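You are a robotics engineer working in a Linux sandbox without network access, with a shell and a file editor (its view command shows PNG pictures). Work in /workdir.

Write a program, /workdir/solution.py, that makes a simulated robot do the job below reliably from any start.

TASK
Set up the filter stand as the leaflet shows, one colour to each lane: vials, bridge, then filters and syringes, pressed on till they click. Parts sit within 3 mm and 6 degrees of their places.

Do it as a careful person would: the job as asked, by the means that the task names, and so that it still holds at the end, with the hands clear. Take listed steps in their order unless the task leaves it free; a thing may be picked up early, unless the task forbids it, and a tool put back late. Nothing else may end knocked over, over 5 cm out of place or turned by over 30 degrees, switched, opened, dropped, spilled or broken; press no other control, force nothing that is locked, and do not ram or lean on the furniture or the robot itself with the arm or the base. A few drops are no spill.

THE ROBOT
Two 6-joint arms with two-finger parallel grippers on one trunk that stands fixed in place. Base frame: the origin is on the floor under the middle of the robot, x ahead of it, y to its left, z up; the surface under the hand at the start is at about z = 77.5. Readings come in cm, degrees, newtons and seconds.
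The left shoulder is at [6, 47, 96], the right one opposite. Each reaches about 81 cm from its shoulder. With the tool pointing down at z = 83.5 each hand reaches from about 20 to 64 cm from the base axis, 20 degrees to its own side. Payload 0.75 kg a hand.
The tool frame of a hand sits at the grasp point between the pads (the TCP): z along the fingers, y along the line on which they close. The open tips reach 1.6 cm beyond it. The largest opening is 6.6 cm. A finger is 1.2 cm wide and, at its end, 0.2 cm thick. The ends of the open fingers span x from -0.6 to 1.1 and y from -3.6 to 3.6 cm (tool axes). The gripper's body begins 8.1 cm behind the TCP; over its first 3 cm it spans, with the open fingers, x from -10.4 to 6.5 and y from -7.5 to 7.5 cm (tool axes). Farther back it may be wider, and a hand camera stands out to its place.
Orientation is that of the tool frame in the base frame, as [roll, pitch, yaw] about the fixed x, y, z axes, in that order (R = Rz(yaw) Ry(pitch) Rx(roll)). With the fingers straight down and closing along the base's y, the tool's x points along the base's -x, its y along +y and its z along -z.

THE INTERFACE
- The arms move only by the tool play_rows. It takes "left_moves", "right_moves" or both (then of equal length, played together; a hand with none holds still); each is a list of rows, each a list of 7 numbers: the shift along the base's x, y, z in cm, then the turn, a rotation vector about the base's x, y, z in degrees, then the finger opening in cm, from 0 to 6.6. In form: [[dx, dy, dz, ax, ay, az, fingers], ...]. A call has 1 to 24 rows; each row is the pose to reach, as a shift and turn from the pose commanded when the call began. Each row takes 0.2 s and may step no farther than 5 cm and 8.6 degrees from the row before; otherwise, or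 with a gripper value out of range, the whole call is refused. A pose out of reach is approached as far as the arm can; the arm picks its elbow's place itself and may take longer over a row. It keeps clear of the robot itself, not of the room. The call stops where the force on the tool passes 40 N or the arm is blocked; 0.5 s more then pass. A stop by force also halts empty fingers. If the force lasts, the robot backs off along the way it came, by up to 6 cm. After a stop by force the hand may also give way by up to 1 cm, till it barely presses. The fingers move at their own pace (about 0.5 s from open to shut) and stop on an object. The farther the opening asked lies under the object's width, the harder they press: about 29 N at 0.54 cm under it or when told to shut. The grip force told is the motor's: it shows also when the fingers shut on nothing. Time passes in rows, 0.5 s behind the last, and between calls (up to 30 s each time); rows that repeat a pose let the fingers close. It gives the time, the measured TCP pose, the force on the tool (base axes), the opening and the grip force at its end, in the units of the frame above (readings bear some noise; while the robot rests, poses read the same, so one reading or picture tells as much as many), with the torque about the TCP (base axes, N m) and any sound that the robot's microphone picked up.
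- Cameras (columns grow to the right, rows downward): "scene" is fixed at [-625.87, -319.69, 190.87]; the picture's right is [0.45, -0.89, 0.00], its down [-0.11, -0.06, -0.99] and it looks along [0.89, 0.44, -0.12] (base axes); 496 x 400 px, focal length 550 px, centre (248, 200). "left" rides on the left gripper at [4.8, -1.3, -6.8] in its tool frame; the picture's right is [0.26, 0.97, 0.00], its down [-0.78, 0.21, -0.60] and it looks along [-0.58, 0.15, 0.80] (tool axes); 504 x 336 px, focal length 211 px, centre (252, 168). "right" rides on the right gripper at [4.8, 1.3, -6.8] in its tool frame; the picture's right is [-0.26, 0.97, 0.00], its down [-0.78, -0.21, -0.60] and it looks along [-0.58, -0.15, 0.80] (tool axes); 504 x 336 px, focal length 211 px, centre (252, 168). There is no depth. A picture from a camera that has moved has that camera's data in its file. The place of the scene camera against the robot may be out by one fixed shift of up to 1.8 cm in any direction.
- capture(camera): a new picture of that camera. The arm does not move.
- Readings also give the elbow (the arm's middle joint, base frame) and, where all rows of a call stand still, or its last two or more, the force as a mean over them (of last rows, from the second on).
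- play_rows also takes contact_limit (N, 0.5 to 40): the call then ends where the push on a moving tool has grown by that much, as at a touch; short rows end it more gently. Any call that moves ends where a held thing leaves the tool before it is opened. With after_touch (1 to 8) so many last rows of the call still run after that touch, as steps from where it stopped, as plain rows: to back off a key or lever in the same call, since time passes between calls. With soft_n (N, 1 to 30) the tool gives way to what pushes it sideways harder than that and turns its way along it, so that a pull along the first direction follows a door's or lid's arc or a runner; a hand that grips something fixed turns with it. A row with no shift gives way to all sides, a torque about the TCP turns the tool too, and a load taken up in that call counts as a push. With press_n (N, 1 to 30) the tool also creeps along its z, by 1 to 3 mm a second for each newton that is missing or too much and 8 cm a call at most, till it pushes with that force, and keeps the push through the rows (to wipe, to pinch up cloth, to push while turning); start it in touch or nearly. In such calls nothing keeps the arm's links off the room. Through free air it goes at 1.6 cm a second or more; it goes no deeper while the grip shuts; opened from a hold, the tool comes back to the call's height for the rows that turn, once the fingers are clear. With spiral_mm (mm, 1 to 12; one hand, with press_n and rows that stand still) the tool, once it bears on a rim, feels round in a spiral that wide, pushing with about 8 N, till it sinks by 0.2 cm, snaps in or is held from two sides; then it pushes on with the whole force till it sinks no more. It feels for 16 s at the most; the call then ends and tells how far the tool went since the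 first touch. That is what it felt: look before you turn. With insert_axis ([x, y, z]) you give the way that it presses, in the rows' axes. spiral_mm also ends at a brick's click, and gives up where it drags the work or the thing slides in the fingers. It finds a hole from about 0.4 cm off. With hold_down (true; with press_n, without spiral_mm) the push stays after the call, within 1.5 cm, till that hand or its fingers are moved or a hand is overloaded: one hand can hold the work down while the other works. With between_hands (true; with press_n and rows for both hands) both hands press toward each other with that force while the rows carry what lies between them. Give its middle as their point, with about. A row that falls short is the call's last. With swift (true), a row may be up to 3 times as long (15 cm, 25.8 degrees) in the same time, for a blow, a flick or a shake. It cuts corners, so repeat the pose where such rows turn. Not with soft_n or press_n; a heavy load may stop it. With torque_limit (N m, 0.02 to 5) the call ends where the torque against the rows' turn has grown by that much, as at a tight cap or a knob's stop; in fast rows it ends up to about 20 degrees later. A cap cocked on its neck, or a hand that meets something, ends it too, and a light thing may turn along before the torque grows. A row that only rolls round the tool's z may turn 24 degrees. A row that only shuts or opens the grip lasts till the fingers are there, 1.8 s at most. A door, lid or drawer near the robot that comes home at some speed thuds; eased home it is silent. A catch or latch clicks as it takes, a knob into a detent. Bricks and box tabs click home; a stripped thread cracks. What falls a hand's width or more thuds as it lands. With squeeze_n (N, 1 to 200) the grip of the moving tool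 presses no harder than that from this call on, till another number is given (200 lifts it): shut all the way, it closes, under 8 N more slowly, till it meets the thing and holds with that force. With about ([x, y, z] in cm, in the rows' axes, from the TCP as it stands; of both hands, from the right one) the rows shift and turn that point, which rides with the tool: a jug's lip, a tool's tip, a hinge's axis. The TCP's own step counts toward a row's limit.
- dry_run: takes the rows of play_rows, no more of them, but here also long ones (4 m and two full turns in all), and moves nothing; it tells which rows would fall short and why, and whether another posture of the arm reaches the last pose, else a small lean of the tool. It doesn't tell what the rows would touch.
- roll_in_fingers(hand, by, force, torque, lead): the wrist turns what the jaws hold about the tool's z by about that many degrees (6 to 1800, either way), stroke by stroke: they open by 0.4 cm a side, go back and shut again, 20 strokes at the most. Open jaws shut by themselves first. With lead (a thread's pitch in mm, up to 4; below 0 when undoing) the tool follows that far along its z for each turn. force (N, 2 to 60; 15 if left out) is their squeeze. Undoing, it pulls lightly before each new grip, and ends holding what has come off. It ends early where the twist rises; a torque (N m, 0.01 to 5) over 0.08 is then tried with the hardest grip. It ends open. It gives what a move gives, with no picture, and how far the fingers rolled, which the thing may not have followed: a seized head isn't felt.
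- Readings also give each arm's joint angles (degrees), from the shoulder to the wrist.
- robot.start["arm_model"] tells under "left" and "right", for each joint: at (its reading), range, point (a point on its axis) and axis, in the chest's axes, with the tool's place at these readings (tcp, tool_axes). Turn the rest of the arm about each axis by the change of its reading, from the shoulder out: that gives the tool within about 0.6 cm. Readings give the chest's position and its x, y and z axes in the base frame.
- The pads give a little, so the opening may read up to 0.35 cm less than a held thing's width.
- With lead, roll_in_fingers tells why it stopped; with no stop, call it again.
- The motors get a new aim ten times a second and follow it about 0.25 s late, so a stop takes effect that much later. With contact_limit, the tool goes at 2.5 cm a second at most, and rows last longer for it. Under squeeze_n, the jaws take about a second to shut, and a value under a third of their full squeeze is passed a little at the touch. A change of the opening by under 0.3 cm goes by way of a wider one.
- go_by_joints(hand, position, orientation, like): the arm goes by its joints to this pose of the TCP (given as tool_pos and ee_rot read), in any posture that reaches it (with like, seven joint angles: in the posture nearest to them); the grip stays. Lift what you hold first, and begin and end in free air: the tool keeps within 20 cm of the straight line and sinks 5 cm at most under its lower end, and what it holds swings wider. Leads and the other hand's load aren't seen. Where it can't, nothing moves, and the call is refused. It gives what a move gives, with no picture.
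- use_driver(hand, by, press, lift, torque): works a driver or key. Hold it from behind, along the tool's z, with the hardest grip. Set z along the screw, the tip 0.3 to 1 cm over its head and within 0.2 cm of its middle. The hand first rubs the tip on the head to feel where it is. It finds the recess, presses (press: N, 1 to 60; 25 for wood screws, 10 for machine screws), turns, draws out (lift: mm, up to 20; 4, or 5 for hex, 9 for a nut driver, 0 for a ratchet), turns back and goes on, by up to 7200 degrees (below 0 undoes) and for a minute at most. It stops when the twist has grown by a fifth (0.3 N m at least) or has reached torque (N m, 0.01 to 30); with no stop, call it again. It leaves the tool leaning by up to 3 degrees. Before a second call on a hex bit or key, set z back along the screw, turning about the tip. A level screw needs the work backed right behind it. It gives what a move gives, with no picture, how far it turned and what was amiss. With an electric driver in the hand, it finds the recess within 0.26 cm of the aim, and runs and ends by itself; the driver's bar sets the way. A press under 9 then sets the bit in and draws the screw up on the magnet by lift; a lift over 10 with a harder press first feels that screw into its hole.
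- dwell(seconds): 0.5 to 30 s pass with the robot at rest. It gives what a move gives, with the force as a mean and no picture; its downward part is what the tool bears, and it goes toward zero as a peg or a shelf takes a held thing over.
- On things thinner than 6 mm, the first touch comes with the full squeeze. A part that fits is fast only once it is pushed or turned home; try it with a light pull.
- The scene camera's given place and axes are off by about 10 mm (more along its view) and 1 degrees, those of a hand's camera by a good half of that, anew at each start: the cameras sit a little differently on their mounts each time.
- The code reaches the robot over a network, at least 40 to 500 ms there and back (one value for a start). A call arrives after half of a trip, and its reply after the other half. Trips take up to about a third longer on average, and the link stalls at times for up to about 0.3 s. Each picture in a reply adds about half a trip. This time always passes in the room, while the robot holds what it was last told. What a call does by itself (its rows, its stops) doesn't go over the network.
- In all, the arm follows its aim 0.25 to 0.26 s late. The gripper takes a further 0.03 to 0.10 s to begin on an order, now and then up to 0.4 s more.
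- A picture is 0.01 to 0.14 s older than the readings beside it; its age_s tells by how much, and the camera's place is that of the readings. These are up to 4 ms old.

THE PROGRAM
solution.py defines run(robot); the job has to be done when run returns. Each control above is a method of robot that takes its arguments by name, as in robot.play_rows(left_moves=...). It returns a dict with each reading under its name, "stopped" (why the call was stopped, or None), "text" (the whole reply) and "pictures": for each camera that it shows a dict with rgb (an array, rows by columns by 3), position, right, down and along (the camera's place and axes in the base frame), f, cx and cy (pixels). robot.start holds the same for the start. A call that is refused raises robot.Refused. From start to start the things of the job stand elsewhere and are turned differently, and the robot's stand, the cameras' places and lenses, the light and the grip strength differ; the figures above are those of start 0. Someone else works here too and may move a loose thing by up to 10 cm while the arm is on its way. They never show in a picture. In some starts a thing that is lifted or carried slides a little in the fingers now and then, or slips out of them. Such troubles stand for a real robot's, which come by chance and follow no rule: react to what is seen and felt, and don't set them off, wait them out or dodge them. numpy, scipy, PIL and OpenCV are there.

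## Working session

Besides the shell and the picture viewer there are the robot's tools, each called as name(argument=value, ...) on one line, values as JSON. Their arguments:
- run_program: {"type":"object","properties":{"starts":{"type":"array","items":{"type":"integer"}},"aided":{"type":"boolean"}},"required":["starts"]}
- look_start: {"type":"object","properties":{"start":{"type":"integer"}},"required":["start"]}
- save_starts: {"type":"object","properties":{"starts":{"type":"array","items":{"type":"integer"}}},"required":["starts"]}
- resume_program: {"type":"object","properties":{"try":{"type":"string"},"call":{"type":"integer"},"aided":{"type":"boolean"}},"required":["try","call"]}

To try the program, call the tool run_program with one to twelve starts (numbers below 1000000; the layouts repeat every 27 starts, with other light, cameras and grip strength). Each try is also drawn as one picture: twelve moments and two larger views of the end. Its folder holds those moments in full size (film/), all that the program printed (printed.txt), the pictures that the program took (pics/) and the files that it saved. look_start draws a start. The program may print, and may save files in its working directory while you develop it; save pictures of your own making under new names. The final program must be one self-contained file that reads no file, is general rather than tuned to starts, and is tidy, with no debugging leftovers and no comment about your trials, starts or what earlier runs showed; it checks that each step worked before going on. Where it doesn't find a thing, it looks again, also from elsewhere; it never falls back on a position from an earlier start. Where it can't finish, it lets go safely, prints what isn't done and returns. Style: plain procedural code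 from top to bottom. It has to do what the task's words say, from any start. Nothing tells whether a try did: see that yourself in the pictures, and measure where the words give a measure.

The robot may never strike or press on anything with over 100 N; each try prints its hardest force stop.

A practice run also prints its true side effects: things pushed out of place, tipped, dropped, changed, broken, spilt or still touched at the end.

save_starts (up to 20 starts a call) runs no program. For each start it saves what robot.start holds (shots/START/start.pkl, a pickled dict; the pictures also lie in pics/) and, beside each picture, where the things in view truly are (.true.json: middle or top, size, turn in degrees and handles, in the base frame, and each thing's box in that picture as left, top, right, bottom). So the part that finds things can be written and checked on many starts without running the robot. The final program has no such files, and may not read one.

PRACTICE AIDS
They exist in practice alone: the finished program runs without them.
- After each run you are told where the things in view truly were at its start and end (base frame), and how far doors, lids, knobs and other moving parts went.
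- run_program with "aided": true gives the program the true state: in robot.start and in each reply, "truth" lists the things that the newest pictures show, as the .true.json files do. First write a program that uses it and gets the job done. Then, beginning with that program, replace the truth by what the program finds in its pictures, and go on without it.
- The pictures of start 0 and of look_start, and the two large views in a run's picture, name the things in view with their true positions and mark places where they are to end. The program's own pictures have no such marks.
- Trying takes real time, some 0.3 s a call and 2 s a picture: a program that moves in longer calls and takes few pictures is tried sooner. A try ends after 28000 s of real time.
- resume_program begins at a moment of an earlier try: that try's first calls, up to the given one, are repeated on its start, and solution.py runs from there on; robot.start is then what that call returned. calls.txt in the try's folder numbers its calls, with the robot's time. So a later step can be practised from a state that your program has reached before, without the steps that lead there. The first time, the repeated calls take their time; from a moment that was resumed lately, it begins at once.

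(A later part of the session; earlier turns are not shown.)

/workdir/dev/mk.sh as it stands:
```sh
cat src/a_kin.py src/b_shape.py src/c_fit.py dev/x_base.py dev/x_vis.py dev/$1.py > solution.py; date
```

```bash
cd /workdir; for s in 189 190 192 194 195 196 197; do echo == $s; grep -h "DROP\|search\| plan \|put_away\|lay_down\|FAILED" runs/039_start$s/trace.txt | awk '{$1=$1};1' | grep -A7 DROP | cut -c1-100 | tr '\n' '|' | sed 's/|--|/\n/g'; echo; done
```

```text
== 189
98 DROP red vial [50.48 20.76 83.5 ]|100 travel FAILED left [51.96 14.6 88.95]|103 put_away left red vial|103 lay_down left red vial -> None|105 put_away -> None|105 search red vial|119 search -> True|119 plan left red vial at [50.41 24.72 78.74] tilt 36 az 110
209 DROP red filter [47.39 7.57 90.76]|211 travel FAILED left [52. 14.49 93.33]|214 put_away left red filter|214 lay_down left red filter -> None|216 put_away -> None|216 search red filter|254 search -> True|254 plan left red filter at [47.71 10.44 81.88] tilt 7 az -88
830 DROP red syringe [ 47.1 -12.68 84.67]|832 travel FAILED left [45.34 14.09 98.37]|835 put_away left red syringe|835 lay_down left red syringe -> None|837 put_away -> None|837 search red syringe|878 travel FAILED right [ 40. -45. 108.]|878 travel FAILED right [ 44. -25. 110.]|
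== 190
106 DROP red vial [53.73 1.44 88.43]|108 travel FAILED right [47.46 3.43 88.96]|111 put_away right red vial|111 lay_down right red vial -> None|113 put_away -> None|113 search red vial|142 search -> True|142 plan left red vial at [51.73 0.37 80.73] tilt 38 az 153
254 DROP green filter [ 52.23 -12.17 90.94]|256 travel FAILED right [53.46 -3.75 93.22]|259 put_away right green filter|259 lay_down right green filter -> None|261 put_away -> None|261 search green filter|311 search -> False|311 search green filter|
== 192
42 DROP blue vial [60.54 18.29 80.54]|44 travel FAILED left [45.61 18.97 88.67]|48 put_away left blue vial|48 lay_down left blue vial -> None|50 put_away -> None|50 search blue vial|65 search -> True|65 plan left blue vial at [57.59 20.17 78.77] tilt 28 az 100
226 DROP red filter [39.63 2.61 88.25]|228 travel FAILED left [48.64 31.24 93.34]|231 put_away left red filter|231 lay_down left red filter -> None|233 put_away -> None|233 search red filter|247 search -> True|247 plan left red filter at [39.97 2.87 76.96] tilt 2 az -58
469 DROP red syringe [ 56.63 18.28 101.33]|471 travel FAILED left [49.91 34.1 98.31]|474 put_away left red syringe|474 lay_down left red syringe -> None|476 put_away -> None|476 search red syringe|505 search -> True|
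== 194
75 DROP yellow vial [51.86 7.46 86.18]|77 travel FAILED left [46.37 0.24 88.96]|80 put_away left yellow vial|80 lay_down left yellow vial -> None|82 put_away -> None|82 search yellow vial|96 search -> True|96 plan left yellow vial at [55.1 6.45 78.67] tilt 34 az -8
270 DROP red filter [ 50.14 -12.02 92.54]|272 travel FAILED right [46.76 5.42 93.23]|275 put_away right red filter|275 lay_down right red filter -> None|277 put_away -> None|277 search red filter|306 search -> True|306 plan right yellow filter at [ 31.83 -40.69 78.45] tilt 25 az -92|
== 195
42 DROP yellow vial [33.15 15.92 80.62]|44 travel FAILED left [59.46 21. 88.84]|47 put_away left yellow vial|47 lay_down left yellow vial -> None|49 put_away -> None|49 search yellow vial|98 search -> True|99 plan left yellow vial at [33.09 15.92 77.53] tilt 19 az 76
261 DROP green filter [57.86 16.25 95.39]|263 travel FAILED left [57.64 16.28 93.25]|266 put_away left green filter|266 lay_down left green filter -> None|268 put_away -> None|268 search green filter|317 search -> True|318 plan left green filter at [50.57 18.91 79.85] tilt 26 az 162
461 DROP green syringe [53.65 -3.62 85.37]|463 travel FAILED left [54.08 13.78 98.76]|490 put_away left green syringe|502 lay_down left green syringe|502 travel FAILED left [46. 0. 86.3]|502 travel FAILED left [58. 0. 86.3]|502 travel FAILED left [50. 4. 86.3]|506 lay_down -> None|
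== 196
42 DROP yellow vial [34.58 12.16 83.76]|44 travel FAILED left [57.47 0.7 88.92]|48 put_away left yellow vial|48 lay_down left yellow vial -> None|50 put_away -> None|50 search yellow vial|78 search -> True|78 plan left yellow vial at [34.17 9.65 79.06] tilt 12 az -62|
== 197
66 DROP yellow vial [27.75 5.68 80.82]|68 travel FAILED right [50.78 -6.26 88.87]|71 put_away right yellow vial|71 lay_down right yellow vial -> None|73 put_away -> None|73 search yellow vial|123 search -> True|123 plan right yellow vial at [27.84 5.75 77.52] tilt 35 az -12
305 DROP green filter [ 44.83 -30.84 86.87]|307 travel FAILED right [ 50.16 -11.6 93.24]|311 put_away right green filter|311 lay_down right green filter -> None|313 put_away -> None|313 search green filter|342 search -> True|342 plan right green filter at [ 48.61 -25.96 77.58] tilt 21 az -73
408 DROP green syringe [ 56.37 -32.43 83.8 ]|410 travel FAILED right [ 47.34 -12.48 98.59]|414 put_away right green syringe|414 lay_down right green syringe -> None|416 put_away -> None|416 search green syringe|466 search -> False|466 search green syringe|
```

```bash
cd /workdir && ls && wc -l src/*.py && cat mk.sh && cat src/g_job.py
```

```text
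dev
mk.sh
pics
runs
shots
solution.py
src
start0
view
  115 src/a_kin.py
  184 src/b_shape.py
  108 src/c_fit.py
  148 src/d_move.py
  498 src/e_world.py
  345 src/f_plan.py
  362 src/g_job.py
 1760 total
#!/bin/sh
cd /workdir; cat src/*.py > solution.py; [ "$1" = final ] || cat dev/tail.py >> solution.py; python3 -c "compile(open('solution.py').read(),'s','exec')"


# ---------------------------------------------------------------- looking

ROUND = [(23, 44, 104, 0, 12), (27, 28, 108, 8, 20), (24, 16, 104, 0, 0), (33, 3, 106, -48, 10), (37, 12, 105, -12, 14),
         (35, 15, 103, 30, 14), HOME]
SECOND_ROUND = [(30, 62, 106, 10, 10), (40, 45, 108, 0, 10), (44, 25, 110, 0, 12), (39, 7, 108, -25, 20), (20, 12, 104, -70, -8)]
WOBBLE = {'hand': [.02, .02, .02, .3, .3, .3], 'bridge': [.04, .04, .02, .8, .05, .15]}


def capture(h):
    pic = picture(h, ROBOT['it'].capture(camera=h)['pictures'][h])
    ARMS[h].update(q=pic['q'], picture=pic)
    return pic


def look(h, wanted=None):
    """Takes a picture and updates all that shows in it. Tells of each thing: seen, missing (False) or out of sight (None)."""
    pic = capture(h)
    age(pic)
    if carried(h):
        loosen(carried(h), WOBBLE['hand'])
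        notice_slip(pic, carried(h))
    seen, before = dict.fromkeys(NAMES), {name: where(name)[0] for name in known()}
    names = [name for name in known() if name != 'monitor' and norm(before[name] - camera(pic)[0]) < 55]
    seen.update({name: track(pic, name) for name in names})
    for name in names:
        thing = THINGS[name]
        if seen[name] is False or (name == wanted and not seen[name]):
            seen[name] = (thing['on'] is None and thing['kind'] in REST and refind(pic, name, 13)) or track(pic, name, FAINT)
    for kind in ('filter', 'syringe'):
        follow_block(kind, before, seen)
    return seen


def park(h):
    return norm(jaw(h)[0] - view_pose(h, HOME)[0]) < 4 or travel(h, view_pose(h, HOME))


def survey():
    """Both hands look over the table from above; the pictures give the things' places and the arms' errors."""
    pics = []
    for h, arm in ARMS.items():
        follow(h, eased(h, [arm['q'], aim(h, *view_pose(h, HOME), arm['cal'])]))
        synchronise(h)
    for h, arm in ARMS.items():
        for view in ROUND:
            follow(h, eased(h, [arm['q'], aim(h, *view_pose(h, view), arm['cal'])]))
            pics.append(capture(h))
        find_fingers(h, pics[-len(ROUND):])
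    begin_belief()
    study(pics)
    for kind in ('filter', 'syringe'):
        place_block(kind)
    place_monitor(pics)
    map_table(pics)
    for pic in pics:
        age(pic)
        for name in known(['filter block', 'syringe block']):
            track(pic, name)


def search(name):
    """Looks for a thing from many places, first with the hand that is nearer to where it last was."""
    last, pics = where(name)[0] if name in known() else shoulder('left'), []
    for views in (ROUND, SECOND_ROUND):
        for h in sorted(ARMS, key=lambda h: norm(last - shoulder(h))):
            park(OTHER[h])
            for view in views:
                if travel(h, view_pose(h, view)):
                    if look(h, name)[name]:
                        return True
                    pics.append(ARMS[h]['picture'])
            if recover(name, pics, 130):
                return True
    return recover(name, pics, 45)


# ---------------------------------------------------------------- taking and fitting one part

SEATED = {'vial': [.06, .06, .05, 1.5, 1.5, .01], 'bridge': [.08, .08, .05, 2, .2, .4],
          'filter': [.03, .03, .05, 1, 1, .01], 'syringe': [.05, .05, .05, 1.5, 1.5, .01]}
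SNAPPING = ('filter', 'syringe')
FEEL = [(0, 0), (0, 0), (.15, 0), (-.15, 0), (0, .15), (0, -.15)]


def holding(h):
    return ARMS[h]['opening'] > .4


def draw_back(h, kind):
    start = jaw(h)
    near, far = backed(start, 1, GRIPS[kind]['up'] / 4), backed(start, 4, GRIPS[kind]['up'])
    return follow(h, straight(h, start, near, .5) + straight(h, near, far, 1.5))


def viewpoint(h, target, near, rises, tried):
    """A pose by the given one, and unlike those tried, from which the camera sees the target."""
    arm, now = ARMS[h], ARMS[h]['q']
    opening, level = arm['grip'] or arm['opening'], np.cross(near[1][:, 1], UP)
    worn, scene = outfit(opening, carried(h)), surroundings(h)
    best = -3 * WORST, None
    for back, aside, up, nod in itertools.product((0, 3, 5.5, 8), (0, -3, 3, -7, 7), rises, (0, 12, 24, 36)):
        pose = near[0] - back * level + aside * near[1][:, 1] + up * UP, near[1] @ ry(nod)
        cost = 2 * norm(pose[0] - near[0]) + nod + strain(h, pose)
        cost += 60 * sum(norm(pose_gap(pose, other) / [4, 4, 4, 20, 20, 20]) < 1 for other in tried)
        if -cost > best[0] and min(gaps(h, pose, worn, scene)) > .8:
            arm['q'] = aim(h, *pose, arm['cal'])
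            pic = dict(arm['picture'], q=arm['q'], fingers=fingers(opening, 7.5))
            count = len(viewer(pic, target)(relation(pic, target)[0])[0])
            best = max(best, (min(count - 60, 0) - cost, pose), key=lambda option: option[0])
    arm['q'] = now
    return best[1]


def sight(h, target, near, rises):
    """Looks from up to three places by a pose till the target shows. Gives the names of the things that were seen."""
    tried, seen = [], set()
    while len(tried) < 3 and target not in seen:
        tried.append(viewpoint(h, target, near, rises, tried))
        if tried[-1] is None:
            break
        if travel(h, tried[-1]):
            seen |= {name for name, shown in look(h, root(target)).items() if shown}
    return seen


def unmoved(planned, pose):
    return norm(pose_gap(planned, pose) / [1.8, 1.8, 1.8, 10, 10, 10]) < 1


def grasp(h, name, twist, hold):
    """Shuts the fingers on a thing with this hold, after two looks at it. Gives its pose in them, or None."""
    kind = THINGS[name]['kind']
    grip, planned = GRIPS[kind], applied(where(name), twist, hold['pose'])
    ARMS[h]['grip'] = hold['wide']
    if name not in sight(h, name, backed(planned, 3, 0), (6, 9)) and THINGS[name]['on'] is None:
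        search(name)
        return None
    goal = applied(where(name), twist, hold['pose'])
    if not unmoved(planned, goal) or not travel(h, backed(goal, 4, grip['up'])) or look(h, name)[name] is False:
        return None
    goal = applied(where(name), twist, hold['pose'])
    if not unmoved(planned, goal):
        return None
    near, above = backed(goal, 1, .3 + grip['up'] / 6), backed(goal, 0, .25)
    if follow(h, straight(h, jaw(h), near, 1) + straight(h, near, above, .4)):
        centre(h, np.zeros(3), goal[0], .12)
        for _ in range(3):
            if jaw(h)[0][2] - goal[0][2] > .1:
                sink(h, min(.6, jaw(h)[0][2] - goal[0][2]))
        pose = compose(invert(jaw(h)), where(name))
        set_grip(h, 0)
        if holding(h) and abs(ARMS[h]['opening'] - hold['width']) < .55:
            pose[0][1] -= applied(pose, twist, hold['pose'])[0][1]
            return pose
        set_grip(h, hold['wide'])
    draw_back(h, kind)
    return None


def take(h, name, twist, hold):
    pose = grasp(h, name, twist, hold)
    if pose is not None:
        put(name, h, pose, GRIPPED)
        glide(h, backed(jaw(h), 0, GRIPS[THINGS[name]['kind']]['lift']), .8)
    return pose is not None


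def lower(h, name, mouth, depth):
    """Lowers a part into a mouth in small steps, till it snaps in or is so deep in it. Gives False if it sticks."""
    lag, snaps = 0, SOUNDS.count('snap')
    for _ in range(18):
        if where(name)[0][2] > mouth[2] + .1 and lag < .4:
            centre(h, THINGS[name]['pose'][0], mouth, .07)
        z = where(name)[0][2]
        step = np.clip(z - mouth[2] - .2, .25, .6)
        if not sink(h, step):
            return False
        height = where(name)[0][2] - mouth[2]
        fall = z - mouth[2] - height
        lag = 0 if height > 0 and fall > .7 * step else max(0, lag + step - fall)
        if SOUNDS.count('snap') > snaps or height < -depth:
            return True
        if lag > (1.1 if depth > 1 or height > .3 else .8):
            break
    return False


def snap_in(h, name, spot, dip):
    snaps = SOUNDS.count('snap')
    lower(h, name, spot + dip * UP, dip + .6)
    return SOUNDS.count('snap') > snaps


def set_down(h, name, spot, dip, pose):
    """Lowers a part that doesn't snap into its seat, and on till it stands."""
    if dip and not lower(h, name, spot + dip * UP, .35):
        return False
    glide(h, backed(pose, 0, .15), .3)
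    for _ in range(3):
        if where(name)[0][2] - spot[2] > .12:
            sink(h, .2)
    return where(name)[0][2] - spot[2] < .35


def let_go(h, name, place):
    kind, pose = THINGS[name]['kind'], where(name)
    set_grip(h, min(6.6, ARMS[h]['opening'] + GRIPS[kind]['loose'] - GRIPS[kind]['width']))
    if place[0] == seat(name)[0]:
        put(name, *place[:2], SEATED[kind])
    else:
        set_loose(name, pose, np.array([.06, .06, 1, 1, 1, .1]))
    if kind in SNAPPING:
        loosen('bridge', WOBBLE['bridge'])
    draw_back(h, kind)


def fit_part(h, name, place, offsets):
    """Carries the part in the hand to a seat and fits it there. Gives False if it is still held, or lost."""
    kind, (parent, _, dip) = THINGS[name]['kind'], place
    snapping = kind in SNAPPING and parent == seat(name)[0]
    level = .15 if snapping else dip
    for offset in offsets:
        twist = best_twist(h, kind, seat_pose(place), invert(THINGS[name]['pose']), GRIPS[kind]['loose'], surroundings(h))[1]
        if twist is None or not holding(h):
            return False

        def jaws(rise):
            return backed(applied(seat_pose(place), twist, invert(THINGS[name]['pose'])), 0, rise)

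        def hover():
            return swung(h, jaws(level), dip + .8 - level)
        planned = hover()
        seen = sight(h, parent, planned, (4, 8) if kind == 'vial' else (1.5, 4)) if parent else set()
        if parent and not seen & {parent, THINGS[parent]['on'], root(parent)}:
            if not holding(h) or not search(root(parent)) or not unmoved(planned, hover()) or not travel(h, jaws(dip + 3)):
                continue
        if not holding(h) or not unmoved(planned, hover()) or not (parent or travel(h, jaws(4))):
            continue
        above = backed(hover(), 0, 1)
        follow(h, straight(h, jaw(h), above, 1.5) + straight(h, above, hover(), .4))
        if not holding(h) or not (look(h, name)[name] or name in seen) or not unmoved(planned, hover()):
            continue
        if norm(pose_gap(jaw(h), hover()) / [.6, .6, .6, 1.2, 1.2, 1.2]) > 1:
            glide(h, hover(), .4)
            look(h, name)
        shift = rz(bearing(jaw(h)[1][:, 1])) @ np.r_[offset, 0]
        spot = seat_pose(place)[0] + shift
        seated = snap_in(h, name, spot, dip) if snapping else set_down(h, name, spot, dip, (jaws(0)[0] + shift, jaws(0)[1]))
        if seated and holding(h):
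            let_go(h, name, place)
            return True
        glide(h, jaws(dip + 1.3), .5)
    return False


def lay_down(h, name):
    """The last resort: lowers whatever the hand still holds till it meets bare table, and opens."""
    above = jaw(h)
    for spot in bare_spots(name)[:12] if holding(h) else []:
        R = tool_rot(bearing(spot[0] - shoulder(h)), 0)
        pose = spot[0] + (.1 - (outfit(ARMS[h]['opening'], name)[1] @ R[2]).min()) * UP, R
        if travel(h, backed(pose, 0, 5)):
            above = jaw(h)
            glide(h, pose, .5)
            break
    THINGS[name].update(on=None, pose=None)
    set_grip(h, min(6.6, max(4, ARMS[h]['opening'] + 2)))
    glide(h, above)


def put_away(h, name):
    """Frees the hand of a part that wouldn't go to its seat."""
    kind, scene = THINGS[name]['kind'], surroundings(h)
    places = (place for place in spare_seats(name)[:80]
              if best_twist(h, kind, seat_pose(place), invert(THINGS[name]['pose']), GRIPS[kind]['loose'], scene)[1] is not None)
    if not any(holding(h) and fit_part(h, name, place, FEEL[:3]) for place in itertools.islice(places, 2)):
        lay_down(h, name)


def confirm(h, name):
    """Looks whether a part that was let go is where it should be. If it shows nowhere, it counts as lost."""
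    if name in known() and not look(h, name)[name] and name not in sight(h, name, jaw(h), (2, 5)) and not search(name):
        THINGS[name].update(on=None, pose=None)


def open_joints():
    """How many of the fitted filters and syringes haven't clicked home, or have popped loose since."""
    fitted = [name for name in known(SNAPPING) if THINGS[name]['on'] == seat(name)[0]]
    return len(fitted) - SOUNDS.count('snap') + SOUNDS.count('pop')


def press_again(name):
    """Grips a fitted part and presses it down till a joint clicks."""
    kind, options = THINGS[name]['kind'], []
    for h in ARMS:
        scene = surroundings(h, name, (view_pose(OTHER[h], HOME), 6.6))
        for hold in [upright_hold(kind, tilt) for tilt in (57, 64, 51, 70)]:
            cost, twist = best_twist(h, kind, where(name), hold['pose'], hold['wide'], scene)
            options.append((cost + .5 * len(options), h, twist, hold))
    cost, h, twist, hold = min(options, key=lambda option: option[0])
    if twist is not None and park(OTHER[h]) and grasp(h, name, twist, hold) is not None:
        for _ in range(4):
            if open_joints() > 0:
                sink(h, .2)
        let_go(h, name, seat(name))


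def mend(colours):
    """A filter may pop loose as its syringe clicks in. Presses the parts of these lanes again till all joints hold."""
    for kind, colour in itertools.product(('filter', 'filter', 'syringe', 'filter'), colours):
        if open_joints() > 0 and colour + ' ' + kind not in unfinished(kind):
            press_again(colour + ' ' + kind)


def deliver(name):
    """One carry of a part toward its seat."""
    cost, h, twist, k, place = plan_righting(name) if fallen(where(name)) else plan_route(name)
    taken, joints_open = False, open_joints()
    if h is not None:
        park(OTHER[h])
        taken = take(h, name, twist, ALL_HOLDS[THINGS[name]['kind']][k])
    if not taken or not fit_part(h, name, place, FEEL):
        FAILURES.append((name, h, k))
    if carried(h) and taken:
        put_away(h, name)
    if taken:
        confirm(h, name)
    if open_joints() > joints_open:
        mend(name.split()[:1])


def unfinished(kind):
    return [name for name in NAMES if THINGS[name]['kind'] == kind and THINGS[name]['on'] != seat(name)[0]]


def failures(name):
    return sum(failure[0] == name for failure in FAILURES)


def run(robot):
    ROBOT['it'] = robot
    begin(robot.start)
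    survey()
    for _ in range(45):
        step = next(filter(None, map(unfinished, GRIPS)), [])
        names = [name for name in step if failures(name) < 5]
        if not names or failures('stand') > 1:
            break
        missing = [name for name in ['stand'] + names if name not in known()]
        if not missing:
            tipped = [name for name in names if fallen(where(name))]
            order = tipped + best_order([name for name in names if name not in tipped])
            deliver(min(order, key=lambda name: failures(name) // 2))
        elif not search(missing[0]):
            FAILURES.extend([(missing[0], None, None)] * 3)
    mend(COLOURS)
    for h in ARMS:
        park(h)
    left = [name for kind in GRIPS for name in unfinished(kind)] + ['a joint that popped loose'] * (open_joints() > 0)
    print('Not fitted: ' + ', '.join(left) if left else 'The filter stand is set up.')
```

```bash
cd /workdir && cat src/e_world.py
```

```text
# ---------------------------------------------------------------- what is known of arms and things

PARTS = [colour + ' ' + kind for kind in ('vial', 'filter', 'syringe') for colour in COLOURS]
NAMES = ['stand', 'bridge'] + PARTS + ['filter block', 'syringe block', 'monitor']
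SIZE = 2 * 27 + 6 * len(NAMES)
ORIGIN = np.zeros(3), EYE
CAL_SIGMA = np.r_[[2.5] * 6, .01, .7, .7, .5, .5, .2, .6, .6, .4, [.06] * 3, [.15] * 3]
SHAPE_SIGMA = np.array([.012, .012, .012, .06, .06, .06])
GRIPPED, SLIPPED = [.15, .03, .15, 1.5, 3, 1.5], [.4, .05, .4, 2, 8, 2]
THINGS = {}
COV = np.zeros((SIZE, SIZE))


def reset_belief(states, sigma):
    COV[states] = COV[:, states] = 0
    COV[states, states] = np.diag(np.square(sigma))


def spread(name, pose, sigma):
    """The covariance of a thing's pose, from sigma along and about the axes of the hand or the support that it is on."""
    A = carry(pose) if THINGS[name]['on'] in ARMS else np.kron(np.eye(2), pose[1].T)
    cov = A @ np.diag(np.square(sigma)) @ A.T
    if THINGS[name]['colour'] is not None:
        cov[5] = cov[:, 5] = 0
    return cov


def loosen(name, sigma):
    """Allows for a thing having shifted."""
    thing = THINGS[name]
    COV[thing['states'], thing['states']] += spread(name, thing['pose'], sigma)


def put(name, on, pose, sigma):
    """Takes a thing to be at this pose on the table (None), on another thing or in a hand."""
    THINGS[name].update(on=on, pose=pose)
    reset_belief(THINGS[name]['states'], np.zeros(6))
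    loosen(name, sigma)


def known(kinds=None):
    return [name for name, thing in THINGS.items() if thing['pose'] is not None and (kinds is None or thing['kind'] in kinds)]


def where(name):
    if name is None:
        return ORIGIN
    if name in ARMS:
        return jaw(name)
    return compose(where(THINGS[name]['on']), THINGS[name]['pose'])


def root(name):
    """The hand that carries a thing, or else the thing at the bottom of its stack."""
    return name if name in ARMS or THINGS[name]['on'] is None else root(THINGS[name]['on'])


def slope(name, q=None):
    """How the pose of a thing, or of a hand at the readings q, depends on all that is estimated."""
    H = np.zeros((6, SIZE))
    if name in ARMS:
        arm = ARMS[name]
        q = arm['q'] if q is None else q
        back = np.kron(np.eye(2), true_pose(name, q, arm['cal'])[1].T)
        J = back @ jacobian(name, q + arm['cal'][:6])
        H[:, arm['states']] = np.c_[J, J * loads(name, q), back[:, :3], np.eye(6)]
    elif name is not None:
        H = carry(THINGS[name]['pose']) @ slope(THINGS[name]['on'])
        H[:, THINGS[name]['states']] = np.eye(6)
    return H


def camera(pic):
    arm = ARMS[pic['hand']]
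    return compose(true_pose(pic['hand'], pic['q'], arm['cal']), arm['camera'])


def camera_slope(pic):
    arm = ARMS[pic['hand']]
    H = carry(arm['camera']) @ slope(pic['hand'], pic['q'])
    H[:, arm['camera states']] = np.eye(6)
    return H


def relation(pic, name):
    rel = compose(invert(camera(pic)), where(name))
    return rel, slope(name) - carry(rel) @ camera_slope(pic)


def age(pic):
    """The part of the jaws' offset that no model explains fades as the posture changes."""
    arm = ARMS[pic['hand']]
    keep = np.exp(-.02 - norm(pic['q'] - arm['last seen']) / 50)
    states = slice(arm['states'].stop - 6, arm['states'].stop)
    arm['cal'][15:] *= keep
    COV[states] *= keep
    COV[:, states] *= keep
    COV[states, states] += np.diag((1 - keep ** 2) * CAL_SIGMA[15:] ** 2)
    arm['last seen'] = pic['q']


def weigh(pic, name, found):
    """The Kalman step that a fit asks for: its change of the state and of the covariance, and how surprising it is."""
    rel, H = relation(pic, name)
    PH = COV @ H.T
    gap = pose_gap(rel, found['at'])
    if THINGS[name]['colour'] is not None:
        gap[5] = 0
    doubt = SHAPE_SIGMA + np.radians(norm(gap[3:])) * np.repeat([norm(gap[:3]), norm(gap[3:])], 3)
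    damping = np.eye(6) + found['info'] @ (H @ PH + np.diag(doubt ** 2))
    force = np.linalg.solve(damping, found['pull'] + found['info'] @ gap)
    return PH @ force, PH @ np.linalg.solve(damping, found['info']) @ PH.T, force @ H @ PH @ force


def absorb(step, shrink):
    for arm in ARMS.values():
        arm['cal'] += step[arm['states']]
        arm['camera'] = nudge(arm['camera'], step[arm['camera states']])
    for name in known():
        THINGS[name]['pose'] = nudge(THINGS[name]['pose'], step[THINGS[name]['states']])
    COV[:] -= (shrink + shrink.T) / 2


# ---------------------------------------------------------------- finding things in pictures

HUES = [(3, 18), (47, 20), (131, 35), (219, 25)]
REST = {'stand': 0, 'bridge': 0, 'vial': 0, 'filter': 1.0, 'syringe': .8}
TINT = {'vial': (D['v0'], D['vr'], 9), 'filter': (D['f0'], D['fr'], 4.5), 'syringe': (D['s0'], D['sr'], 8)}
PATCH = {'stand': (-3.2, 1.94), 'bridge': (0, 2.84)}
# For a part that has fallen: where along it the middle of a coloured spot may be, and the tilts at which it comes to rest
MIDDLES = {'vial': (2.9,), 'filter': (1.45,), 'syringe': (6.7, 8.2), 'bridge': (2.8,)}
ATTITUDES = {'vial': (93,), 'filter': (35, 141), 'syringe': (87,), 'bridge': (90, -90), 'stand': ()}
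FAINT, FAIR, CLEAR = .38, .48, .55
OPAQUE = {'vial': 1, 'syringe': 4}
BARE, BARE_CORNER = np.zeros((34, 100), bool), np.array([26, -40])


def shot_pose(shot):
    axes = np.array([shot['right'], shot['down'], shot['along']]).T
    return np.array(shot['position'], float), Rot.from_matrix(axes).as_matrix()


def picture(h, shot):
    img = np.asarray(shot['rgb'], np.float32)
    lens = np.array([shot['f'], shot['cx'] - .5, shot['cy'] - .5])
    hue, saturation, value = cv2.split(cv2.cvtColor(cv2.GaussianBlur(img, (0, 0), .7) / 255, cv2.COLOR_RGB2HSV))
    blobs = []
    for colour, (middle, width) in enumerate(HUES):
        mask = (abs(wrap(hue - middle)) < width) & (saturation > .36) & (saturation * value > .09)
        n, labels, stats = cv2.connectedComponentsWithStats(mask.astype(np.uint8))[:3]
        for k in np.flatnonzero(stats[1:, 4] > 12) + 1:
            pixels = np.argwhere(labels == k)[:, ::-1]
            blobs.append((colour, np.c_[(pixels - lens[1:]) / lens[0], np.ones(len(pixels))]))
    q = joints(h, *compose(shot_pose(shot), invert(ARMS[h]['mount'])))
    return dict(hand=h, img=img, lens=lens, blobs=blobs, fingers=fingers(ARMS[h]['opening'], 7.5), q=q)


def find_fingers(h, pics):
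    """Learns how the camera sits on the hand from the open fingers in its pictures."""
    arm = ARMS[h]
    mean = dict(pics[0], img=np.mean([pic['img'] for pic in pics], 0))
    grey = cv2.GaussianBlur(np.log(mean['img'].mean(2) + 10), (0, 0), 1)
    edges, rel = finger_outline(arm['opening']), invert(arm['mount'])
    P, u, n = edge_normals(edges, *rel, mean['lens'])
    across = np.arange(-1.8, 1.85, .12)
    shifts = np.array([[x, y, z] for z in np.arange(-2.7, 2.8, .3) for x in across for y in across])
    u = project((P + shifts[:, None]).reshape(-1, 3), mean['lens']).reshape(len(shifts), -1, 2)
    outside, inside = (cv2.remap(grey, (u + k * n).astype(np.float32), None, cv2.INTER_LINEAR, borderMode=cv2.BORDER_REPLICATE)
                       for k in (3, -3))
    shift = shifts[np.clip(outside - inside, -.5, .5).mean(1).argmax()]
    cov = carry(rel) @ np.diag([.3, .3, .8, .36, .36, .36]) @ carry(rel).T
    found = fit(mean, lambda _: edges, (rel[0] + shift, rel[1]), cov, 8, rel)
    if found and found['share'] > .4:
        rel, cov = found['rel'], np.linalg.inv(found['info'] + np.linalg.inv(cov))
    arm['camera'] = invert(rel)
    arm['camera cov'] = carry(arm['camera']) @ cov @ carry(arm['camera']).T + np.diag([.02 ** 2] * 3 + [.05 ** 2] * 3)


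def viewer(pic, name):
    """A function that gives the edges of a thing which nothing hides, at any pose in this picture."""
    thing, back = THINGS[name], invert(camera(pic))
    kind = thing['kind']
    others = [(compose(back, where(other)), SOLIDS[THINGS[other]['kind']]) for other in known() if other != name]

    def edges_at(rel):
        eye = invert(rel)[0]
        edges = outline(kind, thing['colour'], eye)
        P = edges[0] @ rel[1].T + rel[0]
        keep = in_picture(project(P, pic['lens']), P[:, 2])
        if kind == 'syringe' and thing['on'] not in ARMS:
            keep &= edges[3] < BRIGHT
        keep[keep] = ~hidden(eye, edges[0][keep], SOLIDS[kind][:OPAQUE.get(kind)], -.06)
        for pose, solids in [(invert(ARMS[pic['hand']]['camera']), pic['fingers'])] + others:
            if keep.any():
                keep[keep] = ~hidden(-pose[0] @ pose[1], (P[keep] - pose[0]) @ pose[1], solids, .06)
        return [v[keep] for v in edges]
    return edges_at


def fallen(pose):
    return pose[1][2, 2] < .94


def lying(kind, spot, yaw, tilt, middle):
    """The pose of a part that rests on the table at this tilt, with the given point of its axis over the spot."""
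    R = rz(yaw) @ turn([tilt, 0, 0])
    return np.r_[spot[:2] - middle * R[:2, 2], TABLE - (CLOUDS[kind] @ R[2]).min()], R


def guesses(pic, name, tipped):
    """Poses at which a thing, upright or tipped over, would explain coloured spots of the picture."""
    thing, (eye, axes) = THINGS[name], camera(pic)
    kind, out, spots = thing['kind'], [], []
    for colour, rays in pic['blobs']:
        rays = rays @ axes.T
        if kind in PATCH or (tipped and colour == thing['colour']):
            ray, z, radius, area = rays.mean(0), TABLE + (1.5 if tipped else PATCH[kind][1]), 0, 5.5 if kind in PATCH else 8
        elif colour == thing['colour']:
            ray = rays[np.argmin(rays[:, 2] / np.linalg.norm(rays, axis=1))]
            z, radius, area = TABLE + REST[kind] + TINT[kind][0], *TINT[kind][1:]
        else:
            continue
        depth = (z - eye[2]) / min(ray[2], -1e-3)
        spot = eye + depth * ray + radius * np.r_[ray[:2], 0] / norm(ray[:2])
        if 15 < spot[0] < 85 and abs(spot[1]) < 85 and .15 < len(rays) * (depth / pic['lens'][0]) ** 2 / norm(ray) / area < 2.5:
            spots.append((colour, spot))
    if kind not in PATCH and tipped:
        return [lying(kind, spot, *way) for _, spot in spots if spot[0] < 70
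                for way in itertools.product(range(0, 360, 20), ATTITUDES[kind], MIDDLES[kind])]
    if kind not in PATCH:
        return [(np.r_[spot[:2], TABLE + REST[kind]], EYE) for _, spot in spots]
    for (i, a), (j, b) in sorted(((a, b) for a in spots for b in spots if a[0] < b[0]), key=lambda v: v[0][0] - v[1][0]):
        scale = (LANES[j] - LANES[i]) / max(norm(b - a), .1)
        for R in [rz(bearing(b - a)) @ turn([tilt, 0, 0]) for tilt in (ATTITUDES[kind] if tipped else [0])]:
            p = eye + ((a + b) / 2 - eye) * (scale if j - i > 1 else 1) - R @ [(LANES[i] + LANES[j]) / 2, *PATCH[kind]]
            if .75 < scale < 1.3 and all(norm(p - other[0]) > 4 or norm(R - other[1]) > .3 for other in out):
                out.append((p, R))
    return out


def convincing(found, match=FAIR):
    return found is not None and found['match'] > match and found['share'] > .7 * match and found['count'] >= 14


def looseness(name, pose):
    """How far a thing that merely stands or lies somewhere may be from this pose."""
    kind = THINGS[name]['kind']
    if fallen(pose):
        return np.array([5, 5, 1.2, 7, 7, 20])
    if kind in TINT:
        return np.array([5, 5, .3 if kind == 'vial' else .05, .7, .7, 0])
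    return np.array([5, 5, .03, .1, .1, 20])


def settled(pose, name):
    """A nearly upright pose set level on the table, or in the block."""
    level = np.r_[pose[0][:2], TABLE + REST.get(THINGS[name]['kind'], 0)], rz(bearing(pose[1][:, 0]))
    return pose if fallen(pose) else level


def set_loose(name, pose, share=1.0):
    """Takes a thing to stand or lie about at this pose."""
    put(name, None, settled(pose, name), looseness(name, pose) * share)


def candidates(pic, name, near=None, tipped=False):
    """All good fits of a thing to the picture, if need be only within near cm of its last place."""
    view, H, edges_at, out = camera(pic), camera_slope(pic), viewer(pic, name), []
    for pose in guesses(pic, name, tipped):
        rel = compose(invert(view), pose)
        cov = carry(rel) @ H @ COV @ H.T @ carry(rel).T + np.diag(SHAPE_SIGMA ** 2)
        if near is not None and norm((pose[0] - where(name)[0])[:2]) > near + 3 * np.sqrt(cov[0, 0] + cov[1, 1]):
            continue
        width = np.clip(pic['lens'][0] / norm(rel[0]) * (1.5 if THINGS[name]['kind'] in PATCH else .7), 3.5, 14)
        cov, prior = cov + spread(name, pose, looseness(name, pose)), compose(invert(view), settled(pose, name))
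        found = fit(pic, edges_at, rel, cov, width, prior)
        if tipped and convincing(found, .3):
            found = fit(pic, edges_at, found['rel'], cov, 3, prior)
        if convincing(found, CLEAR) and found['tinted'] >= 40:
            found.update(pose=compose(view, found['rel']), score=found['count'] * found['match'] ** 4)
            out.append(found)
    return out


def track(pic, name, match=FAIR):
    """Refines the belief by a thing that shows where it is expected. Gives None if it can't show there at all."""
    rel, H = relation(pic, name)
    cov = H @ COV @ H.T + np.diag(SHAPE_SIGMA ** 2)
    edges_at = viewer(pic, name)
    edges = edges_at(rel)
    if len(edges[0]) < 24:
        return None
    J = edge_slopes(edges, rel, pic['lens'])[2]
    blur = np.sqrt(np.einsum('ni,ij,nj->n', J, cov, J).max())
    found = fit(pic, edges_at, rel, cov, np.clip(2.5 * blur + 1.5, 3, pic['lens'][0] / norm(rel[0]) + 3))
    if convincing(found, match):
        step, shrink, surprise = weigh(pic, name, found)
        if surprise < 30:
            absorb(step, shrink)
            explain(pic, edges, found['rel'])
            if THINGS[name]['on'] is None and THINGS[name]['kind'] in ('vial', 'filter'):
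                tell_ends(pic, name, found['rel'])
            return True
    return False


def tell_ends(pic, name, rel):
    """Sums what speaks for a part's top being its top: a vial's narrow neck, a filter's white face. Turns the belief over if need be."""
    thing, middle = THINGS[name], MIDDLES[THINGS[name]['kind']][0] * UP
    eye = invert(rel)[0] - middle
    steep, across = eye[2] / norm(eye), rz(bearing(eye))[:, 1]

    def colours(points):
        u = project(points @ rel[1].T + rel[0], pic['lens']).astype(np.float32)
        return cv2.remap(pic['img'], u[None], None, cv2.INTER_LINEAR, borderMode=cv2.BORDER_REPLICATE)[0] + 10
    if thing['kind'] == 'vial':
        light = [[[np.log(colours(s * r * across + span((z - .2) * UP, (z + .2) * UP)).mean()) for r in (1.26, 1.6)]
                  for s in (-1, 1)] for z in (.55, 5.35)]
        foot, neck = np.minimum(abs(np.diff(light)), .3).mean((1, 2))
        thing['ends'] += (foot - neck) * (1 - steep ** 2)
    else:
        face = colours(ring(0, D['f1'] if steep > 0 else D['f0'], .75, 16, 0)[0])
        thing['ends'] += (np.median(face.min(1) / face.max(1)) - .65) * steep
    if thing['ends'] < 0:
        thing['ends'] *= -1
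        set_loose(name, compose(thing['pose'], (2 * middle, turn([180, 0, 0]))), .2)


def notice_slip(pic, name):
    """Moves the belief if a part shows clearly better as slid in the fingers, or swung about their closing line."""
    thing, edges_at = THINGS[name], viewer(pic, name)
    hand = invert(ARMS[thing['on']]['camera'])
    down = -jaw(thing['on'])[1][2] * [1, 0, 1]

    def slid(drop, angle, sigma):
        rel = compose(hand, compose((drop * down, ry(angle)), thing['pose']))
        return fit(pic, edges_at, rel, spread(name, thing['pose'], sigma) + np.diag(SHAPE_SIGMA ** 2), 6)
    still = slid(0, 0, GRIPPED)
    angles = (0,) if convincing(still) else (0, -8, 8, -16, 16, -26, 26, -38, 38)
    fits = [slid(drop, angle, SLIPPED) for drop in (0, .4, -.4, .8, 1.3) for angle in angles]
    best = max((found for found in fits if convincing(found, FAINT)), key=lambda found: found['count'], default=None)
    if best and best['count'] > 1.15 * (still['count'] if still else 0) + 4:
        put(name, thing['on'], compose(invert(hand), best['rel']), GRIPPED)


def explain(pic, edges, rel):
    """Takes the coloured spots that belong to a thing out of those that are still to be explained."""
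    P = edges[0] @ rel[1].T + rel[0]
    for colour in range(4):
        u = (P[:, :2] / P[:, 2:])[edges[3] == colour].astype(np.float32)
        if len(u) > 2:
            rim = cv2.convexHull(u)
            pic['blobs'] = [(k, rays) for k, rays in pic['blobs']
                            if k != colour or cv2.pointPolygonTest(rim, rays[:, :2].mean(0).tolist(), False) < 0]


def refind(pic, name, near):
    """Looks for a loose thing round its last place, and takes it as moved only if nothing else explains it."""
    last = where(name)
    fits = [f for f in candidates(pic, name, near, fallen(last)) if f['pose'][1][:, 2] @ last[1][:, 2] > 0]
    if not fits:
        return False
    found = max(fits, key=lambda f: f['score'])
    if fallen(last) or weigh(pic, name, found)[2] > 30 or (THINGS[name]['colour'] is None and abs(pose_gap(last, found['pose'])[5]) > 20):
        set_loose(name, found['pose'])
    absorb(*weigh(pic, name, found)[:2])
    return True


def discover(name, pics, least=0.0, attitudes=(False,)):
    """Places a thing where most pictures agree on it, if their support is enough."""
    found = [[f for tipped in attitudes for f in candidates(pic, name, None, tipped)] for pic in pics]
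    best = least, None, None
    for pic, f in ((pic, f) for pic, fits in zip(pics, found) for f in fits):
        alike = [[g['score'] for g in fits if norm(g['pose'][0] - f['pose'][0]) < 3 and g['pose'][1][:, 2] @ f['pose'][1][:, 2] > .95]
                 for fits in found]
        best = max(best, (f['score'] + sum(max(scores, default=0) for scores in alike), pic, f), key=lambda option: option[0])
    pic, f = best[1:]
    if f:
        set_loose(name, f['pose'])
        age(pic)
        absorb(*weigh(pic, name, f)[:2])
    return f is not None


def recover(name, pics, least):
    """Finds a thing that may have fallen in the pictures, and which way round it lies."""
    if not discover(name, pics, least, (False, True)):
        return False
    THINGS[name]['ends'] = .05 if fallen(where(name)) else .4
    for pic in sorted(pics, key=lambda pic: norm(relation(pic, name)[0][0])):
        age(pic)
        track(pic, name)
    return True


def place_block(kind):
    """The block lies under the row of parts that stand in it."""
    spots = np.array([where(name)[0] for name in known([kind])])
    if len(spots) > 1:
        along = np.linalg.svd(spots[:, :2] - spots[:, :2].mean(0))[2][0]
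        offsets = spots[:, :2] @ along
        middle = spots[:, :2].mean(0) + along * ((offsets.min() + offsets.max()) / 2 - offsets.mean())
        put(kind + ' block', None, (np.r_[middle, TABLE], rz(bearing(along))), [.3, .3, .03, .1, .1, 2])


def follow_block(kind, before, seen):
    """Where parts have moved and their block is gone from its place, it has taken the unseen ones along."""
    names = [name for name in known([kind, kind + ' block']) if THINGS[name]['on'] is None and not fallen(where(name))]
    shown = [name for name in names if seen[name]]
    old, new = np.array([before[name] for name in shown]), np.array([where(name)[0] for name in shown])
    if shown and not seen[kind + ' block'] and norm(new - old) > 1.5:
        R = rz(bearing(new[-1] - new[0]) - bearing(old[-1] - old[0]))
        for name in set(names) - set(shown):
            pose = new.mean(0) + R @ (where(name)[0] - old.mean(0)), R @ where(name)[1]
            set_loose(name, pose, np.array([.12, .12, 1, 1, 1, .2]))


def screen_rays(pic):
    """Eye and direction of rays through a picture, each with 1 where it meets dark blue and -1 where something else."""
    img = cv2.resize(pic['img'], None, fx=1 / 8, fy=1 / 8, interpolation=cv2.INTER_AREA) + 1
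    light = img.mean(2) / np.percentile(img.mean(2), 95)
    blue = img[..., 2] / img[..., :2].mean(2)
    blue = (blue > 1.14 * np.median(blue[light > .25])) & (light > .14) & (light < .4) & (img[..., 0] > .75 * img[..., 1])
    signs = np.where(cv2.morphologyEx(blue.astype(np.uint8), cv2.MORPH_OPEN, np.ones((2, 2), np.uint8)), 1, np.where(light > .3, -1, 0))
    cells, (eye, axes) = np.argwhere(signs), camera(pic)
    rays = np.c_[(8 * cells[:, ::-1] + 3.5 - pic['lens'][1:]) / pic['lens'][0], np.ones(len(cells))] @ axes.T
    return np.c_[np.tile(eye, (len(rays), 1)), rays, signs[tuple(cells.T)]]


def place_monitor(pics):
    """Lays the monitor's screen over the dark blue in the pictures."""
    sights = [rays for rays in map(screen_rays, pics) if (rays[:, 6] > 0).sum() > 10]
    if not sights:
        return
    eyes, rays, signs = np.split(np.concatenate(sights), [3, 6], 1)
    best = 0, np.array([55.0, 0, TABLE]), -90
    for reach, step, sweep in (((24, 90), 3, range(-60, 61, 10)), ((6, 6), 1, range(-18, 19, 3)), ((2, 2), .4, range(-5, 6))):
        middle, yaw = best[1:]
        for R in [rz(yaw + angle) for angle in sweep]:
            E, V, slides = (eyes - middle) @ R, rays @ R, np.arange(-reach[1], reach[1] + .1, step)
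            for y in np.arange(-reach[0], reach[0] + .1, step):
                t = (y - E[:, 1]) / V[:, 1]
                level = (t > 0) & (abs(E[:, 2] + t * V[:, 2] - 20.5) < 12.5)
                scores = (abs((E[:, 0] + t * V[:, 0])[level] - slides[:, None]) < 15) @ signs[level, 0]
                if scores.max() > best[0]:
                    best = scores.max(), middle + R @ [slides[scores.argmax()], y, 0], bearing(R[:, 0])
    if best[0] > .4 * (signs > 0).sum():
        put('monitor', None, (best[1], rz(best[2])), np.zeros(6))


def map_table(pics):
    """Marks the square centimetres of the table that show bare in front of the fingers."""
    cells = np.argwhere(np.ones_like(BARE))
    votes = np.zeros(len(cells))
    for pic in pics:
        eye, axes = camera(pic)
        Y = (np.c_[cells + BARE_CORNER, np.full(len(cells), TABLE)] - eye) @ axes
        u = project(Y, pic['lens'])
        seen = in_picture(u, Y[:, 2]) & (u[:, 1] < 115)
        if seen.sum() > 200:
            column, row = u[seen].astype(int).T
            light = pic['img'][row, column].max(1)
            votes[seen] += np.where(light < 1.7 * np.percentile(light, 30), 1, -.6)
    BARE[:] = cv2.erode((votes > 0).reshape(BARE.shape).astype(np.uint8), np.ones((3, 3), np.uint8))


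def study(pics):
    """Finds the things in a round of pictures, and with them the errors of the arms."""
    for name in ['stand', 'bridge'] + PARTS:
        if THINGS[name]['pose'] is not None or discover(name, pics):
            for pic in sorted(pics, key=lambda pic: norm(relation(pic, name)[0][0])):
                age(pic)
                if track(pic, name) is False:
                    found = max(candidates(pic, name, 1), key=lambda f: f['score'], default=None)
                    if found and weigh(pic, name, found)[2] < 30:
                        absorb(*weigh(pic, name, found)[:2])


def begin_belief():
    for arm in ARMS.values():
        reset_belief(arm['states'], CAL_SIGMA)
        reset_belief(arm['camera states'], np.zeros(6))
        COV[arm['camera states'], arm['camera states']] = arm['camera cov']


def begin(start):
    note(start)
    for k, (h, arm) in enumerate(ARMS.items()):
        mount = compose(invert(read_pose(start, h)), shot_pose(start['pictures'][h]))
        arm.update({'command': arm['q'].copy(), 'lead': np.zeros(6), 'exact': False, 'grip': 6.6, 'cal': np.zeros(21),
                    'mount': mount, 'camera': mount, 'last seen': arm['q'],
                    'states': slice(27 * k, 27 * k + 21), 'camera states': slice(27 * k + 21, 27 * k + 27)})
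    for k, name in enumerate(NAMES):
        colour, kind = (COLOURS.index(name.split()[0]), name.split()[1]) if name in PARTS else (None, name)
        THINGS[name] = dict(kind=kind, colour=colour, pose=None, on=None, ends=np.inf, states=slice(54 + 6 * k, 60 + 6 * k))
```

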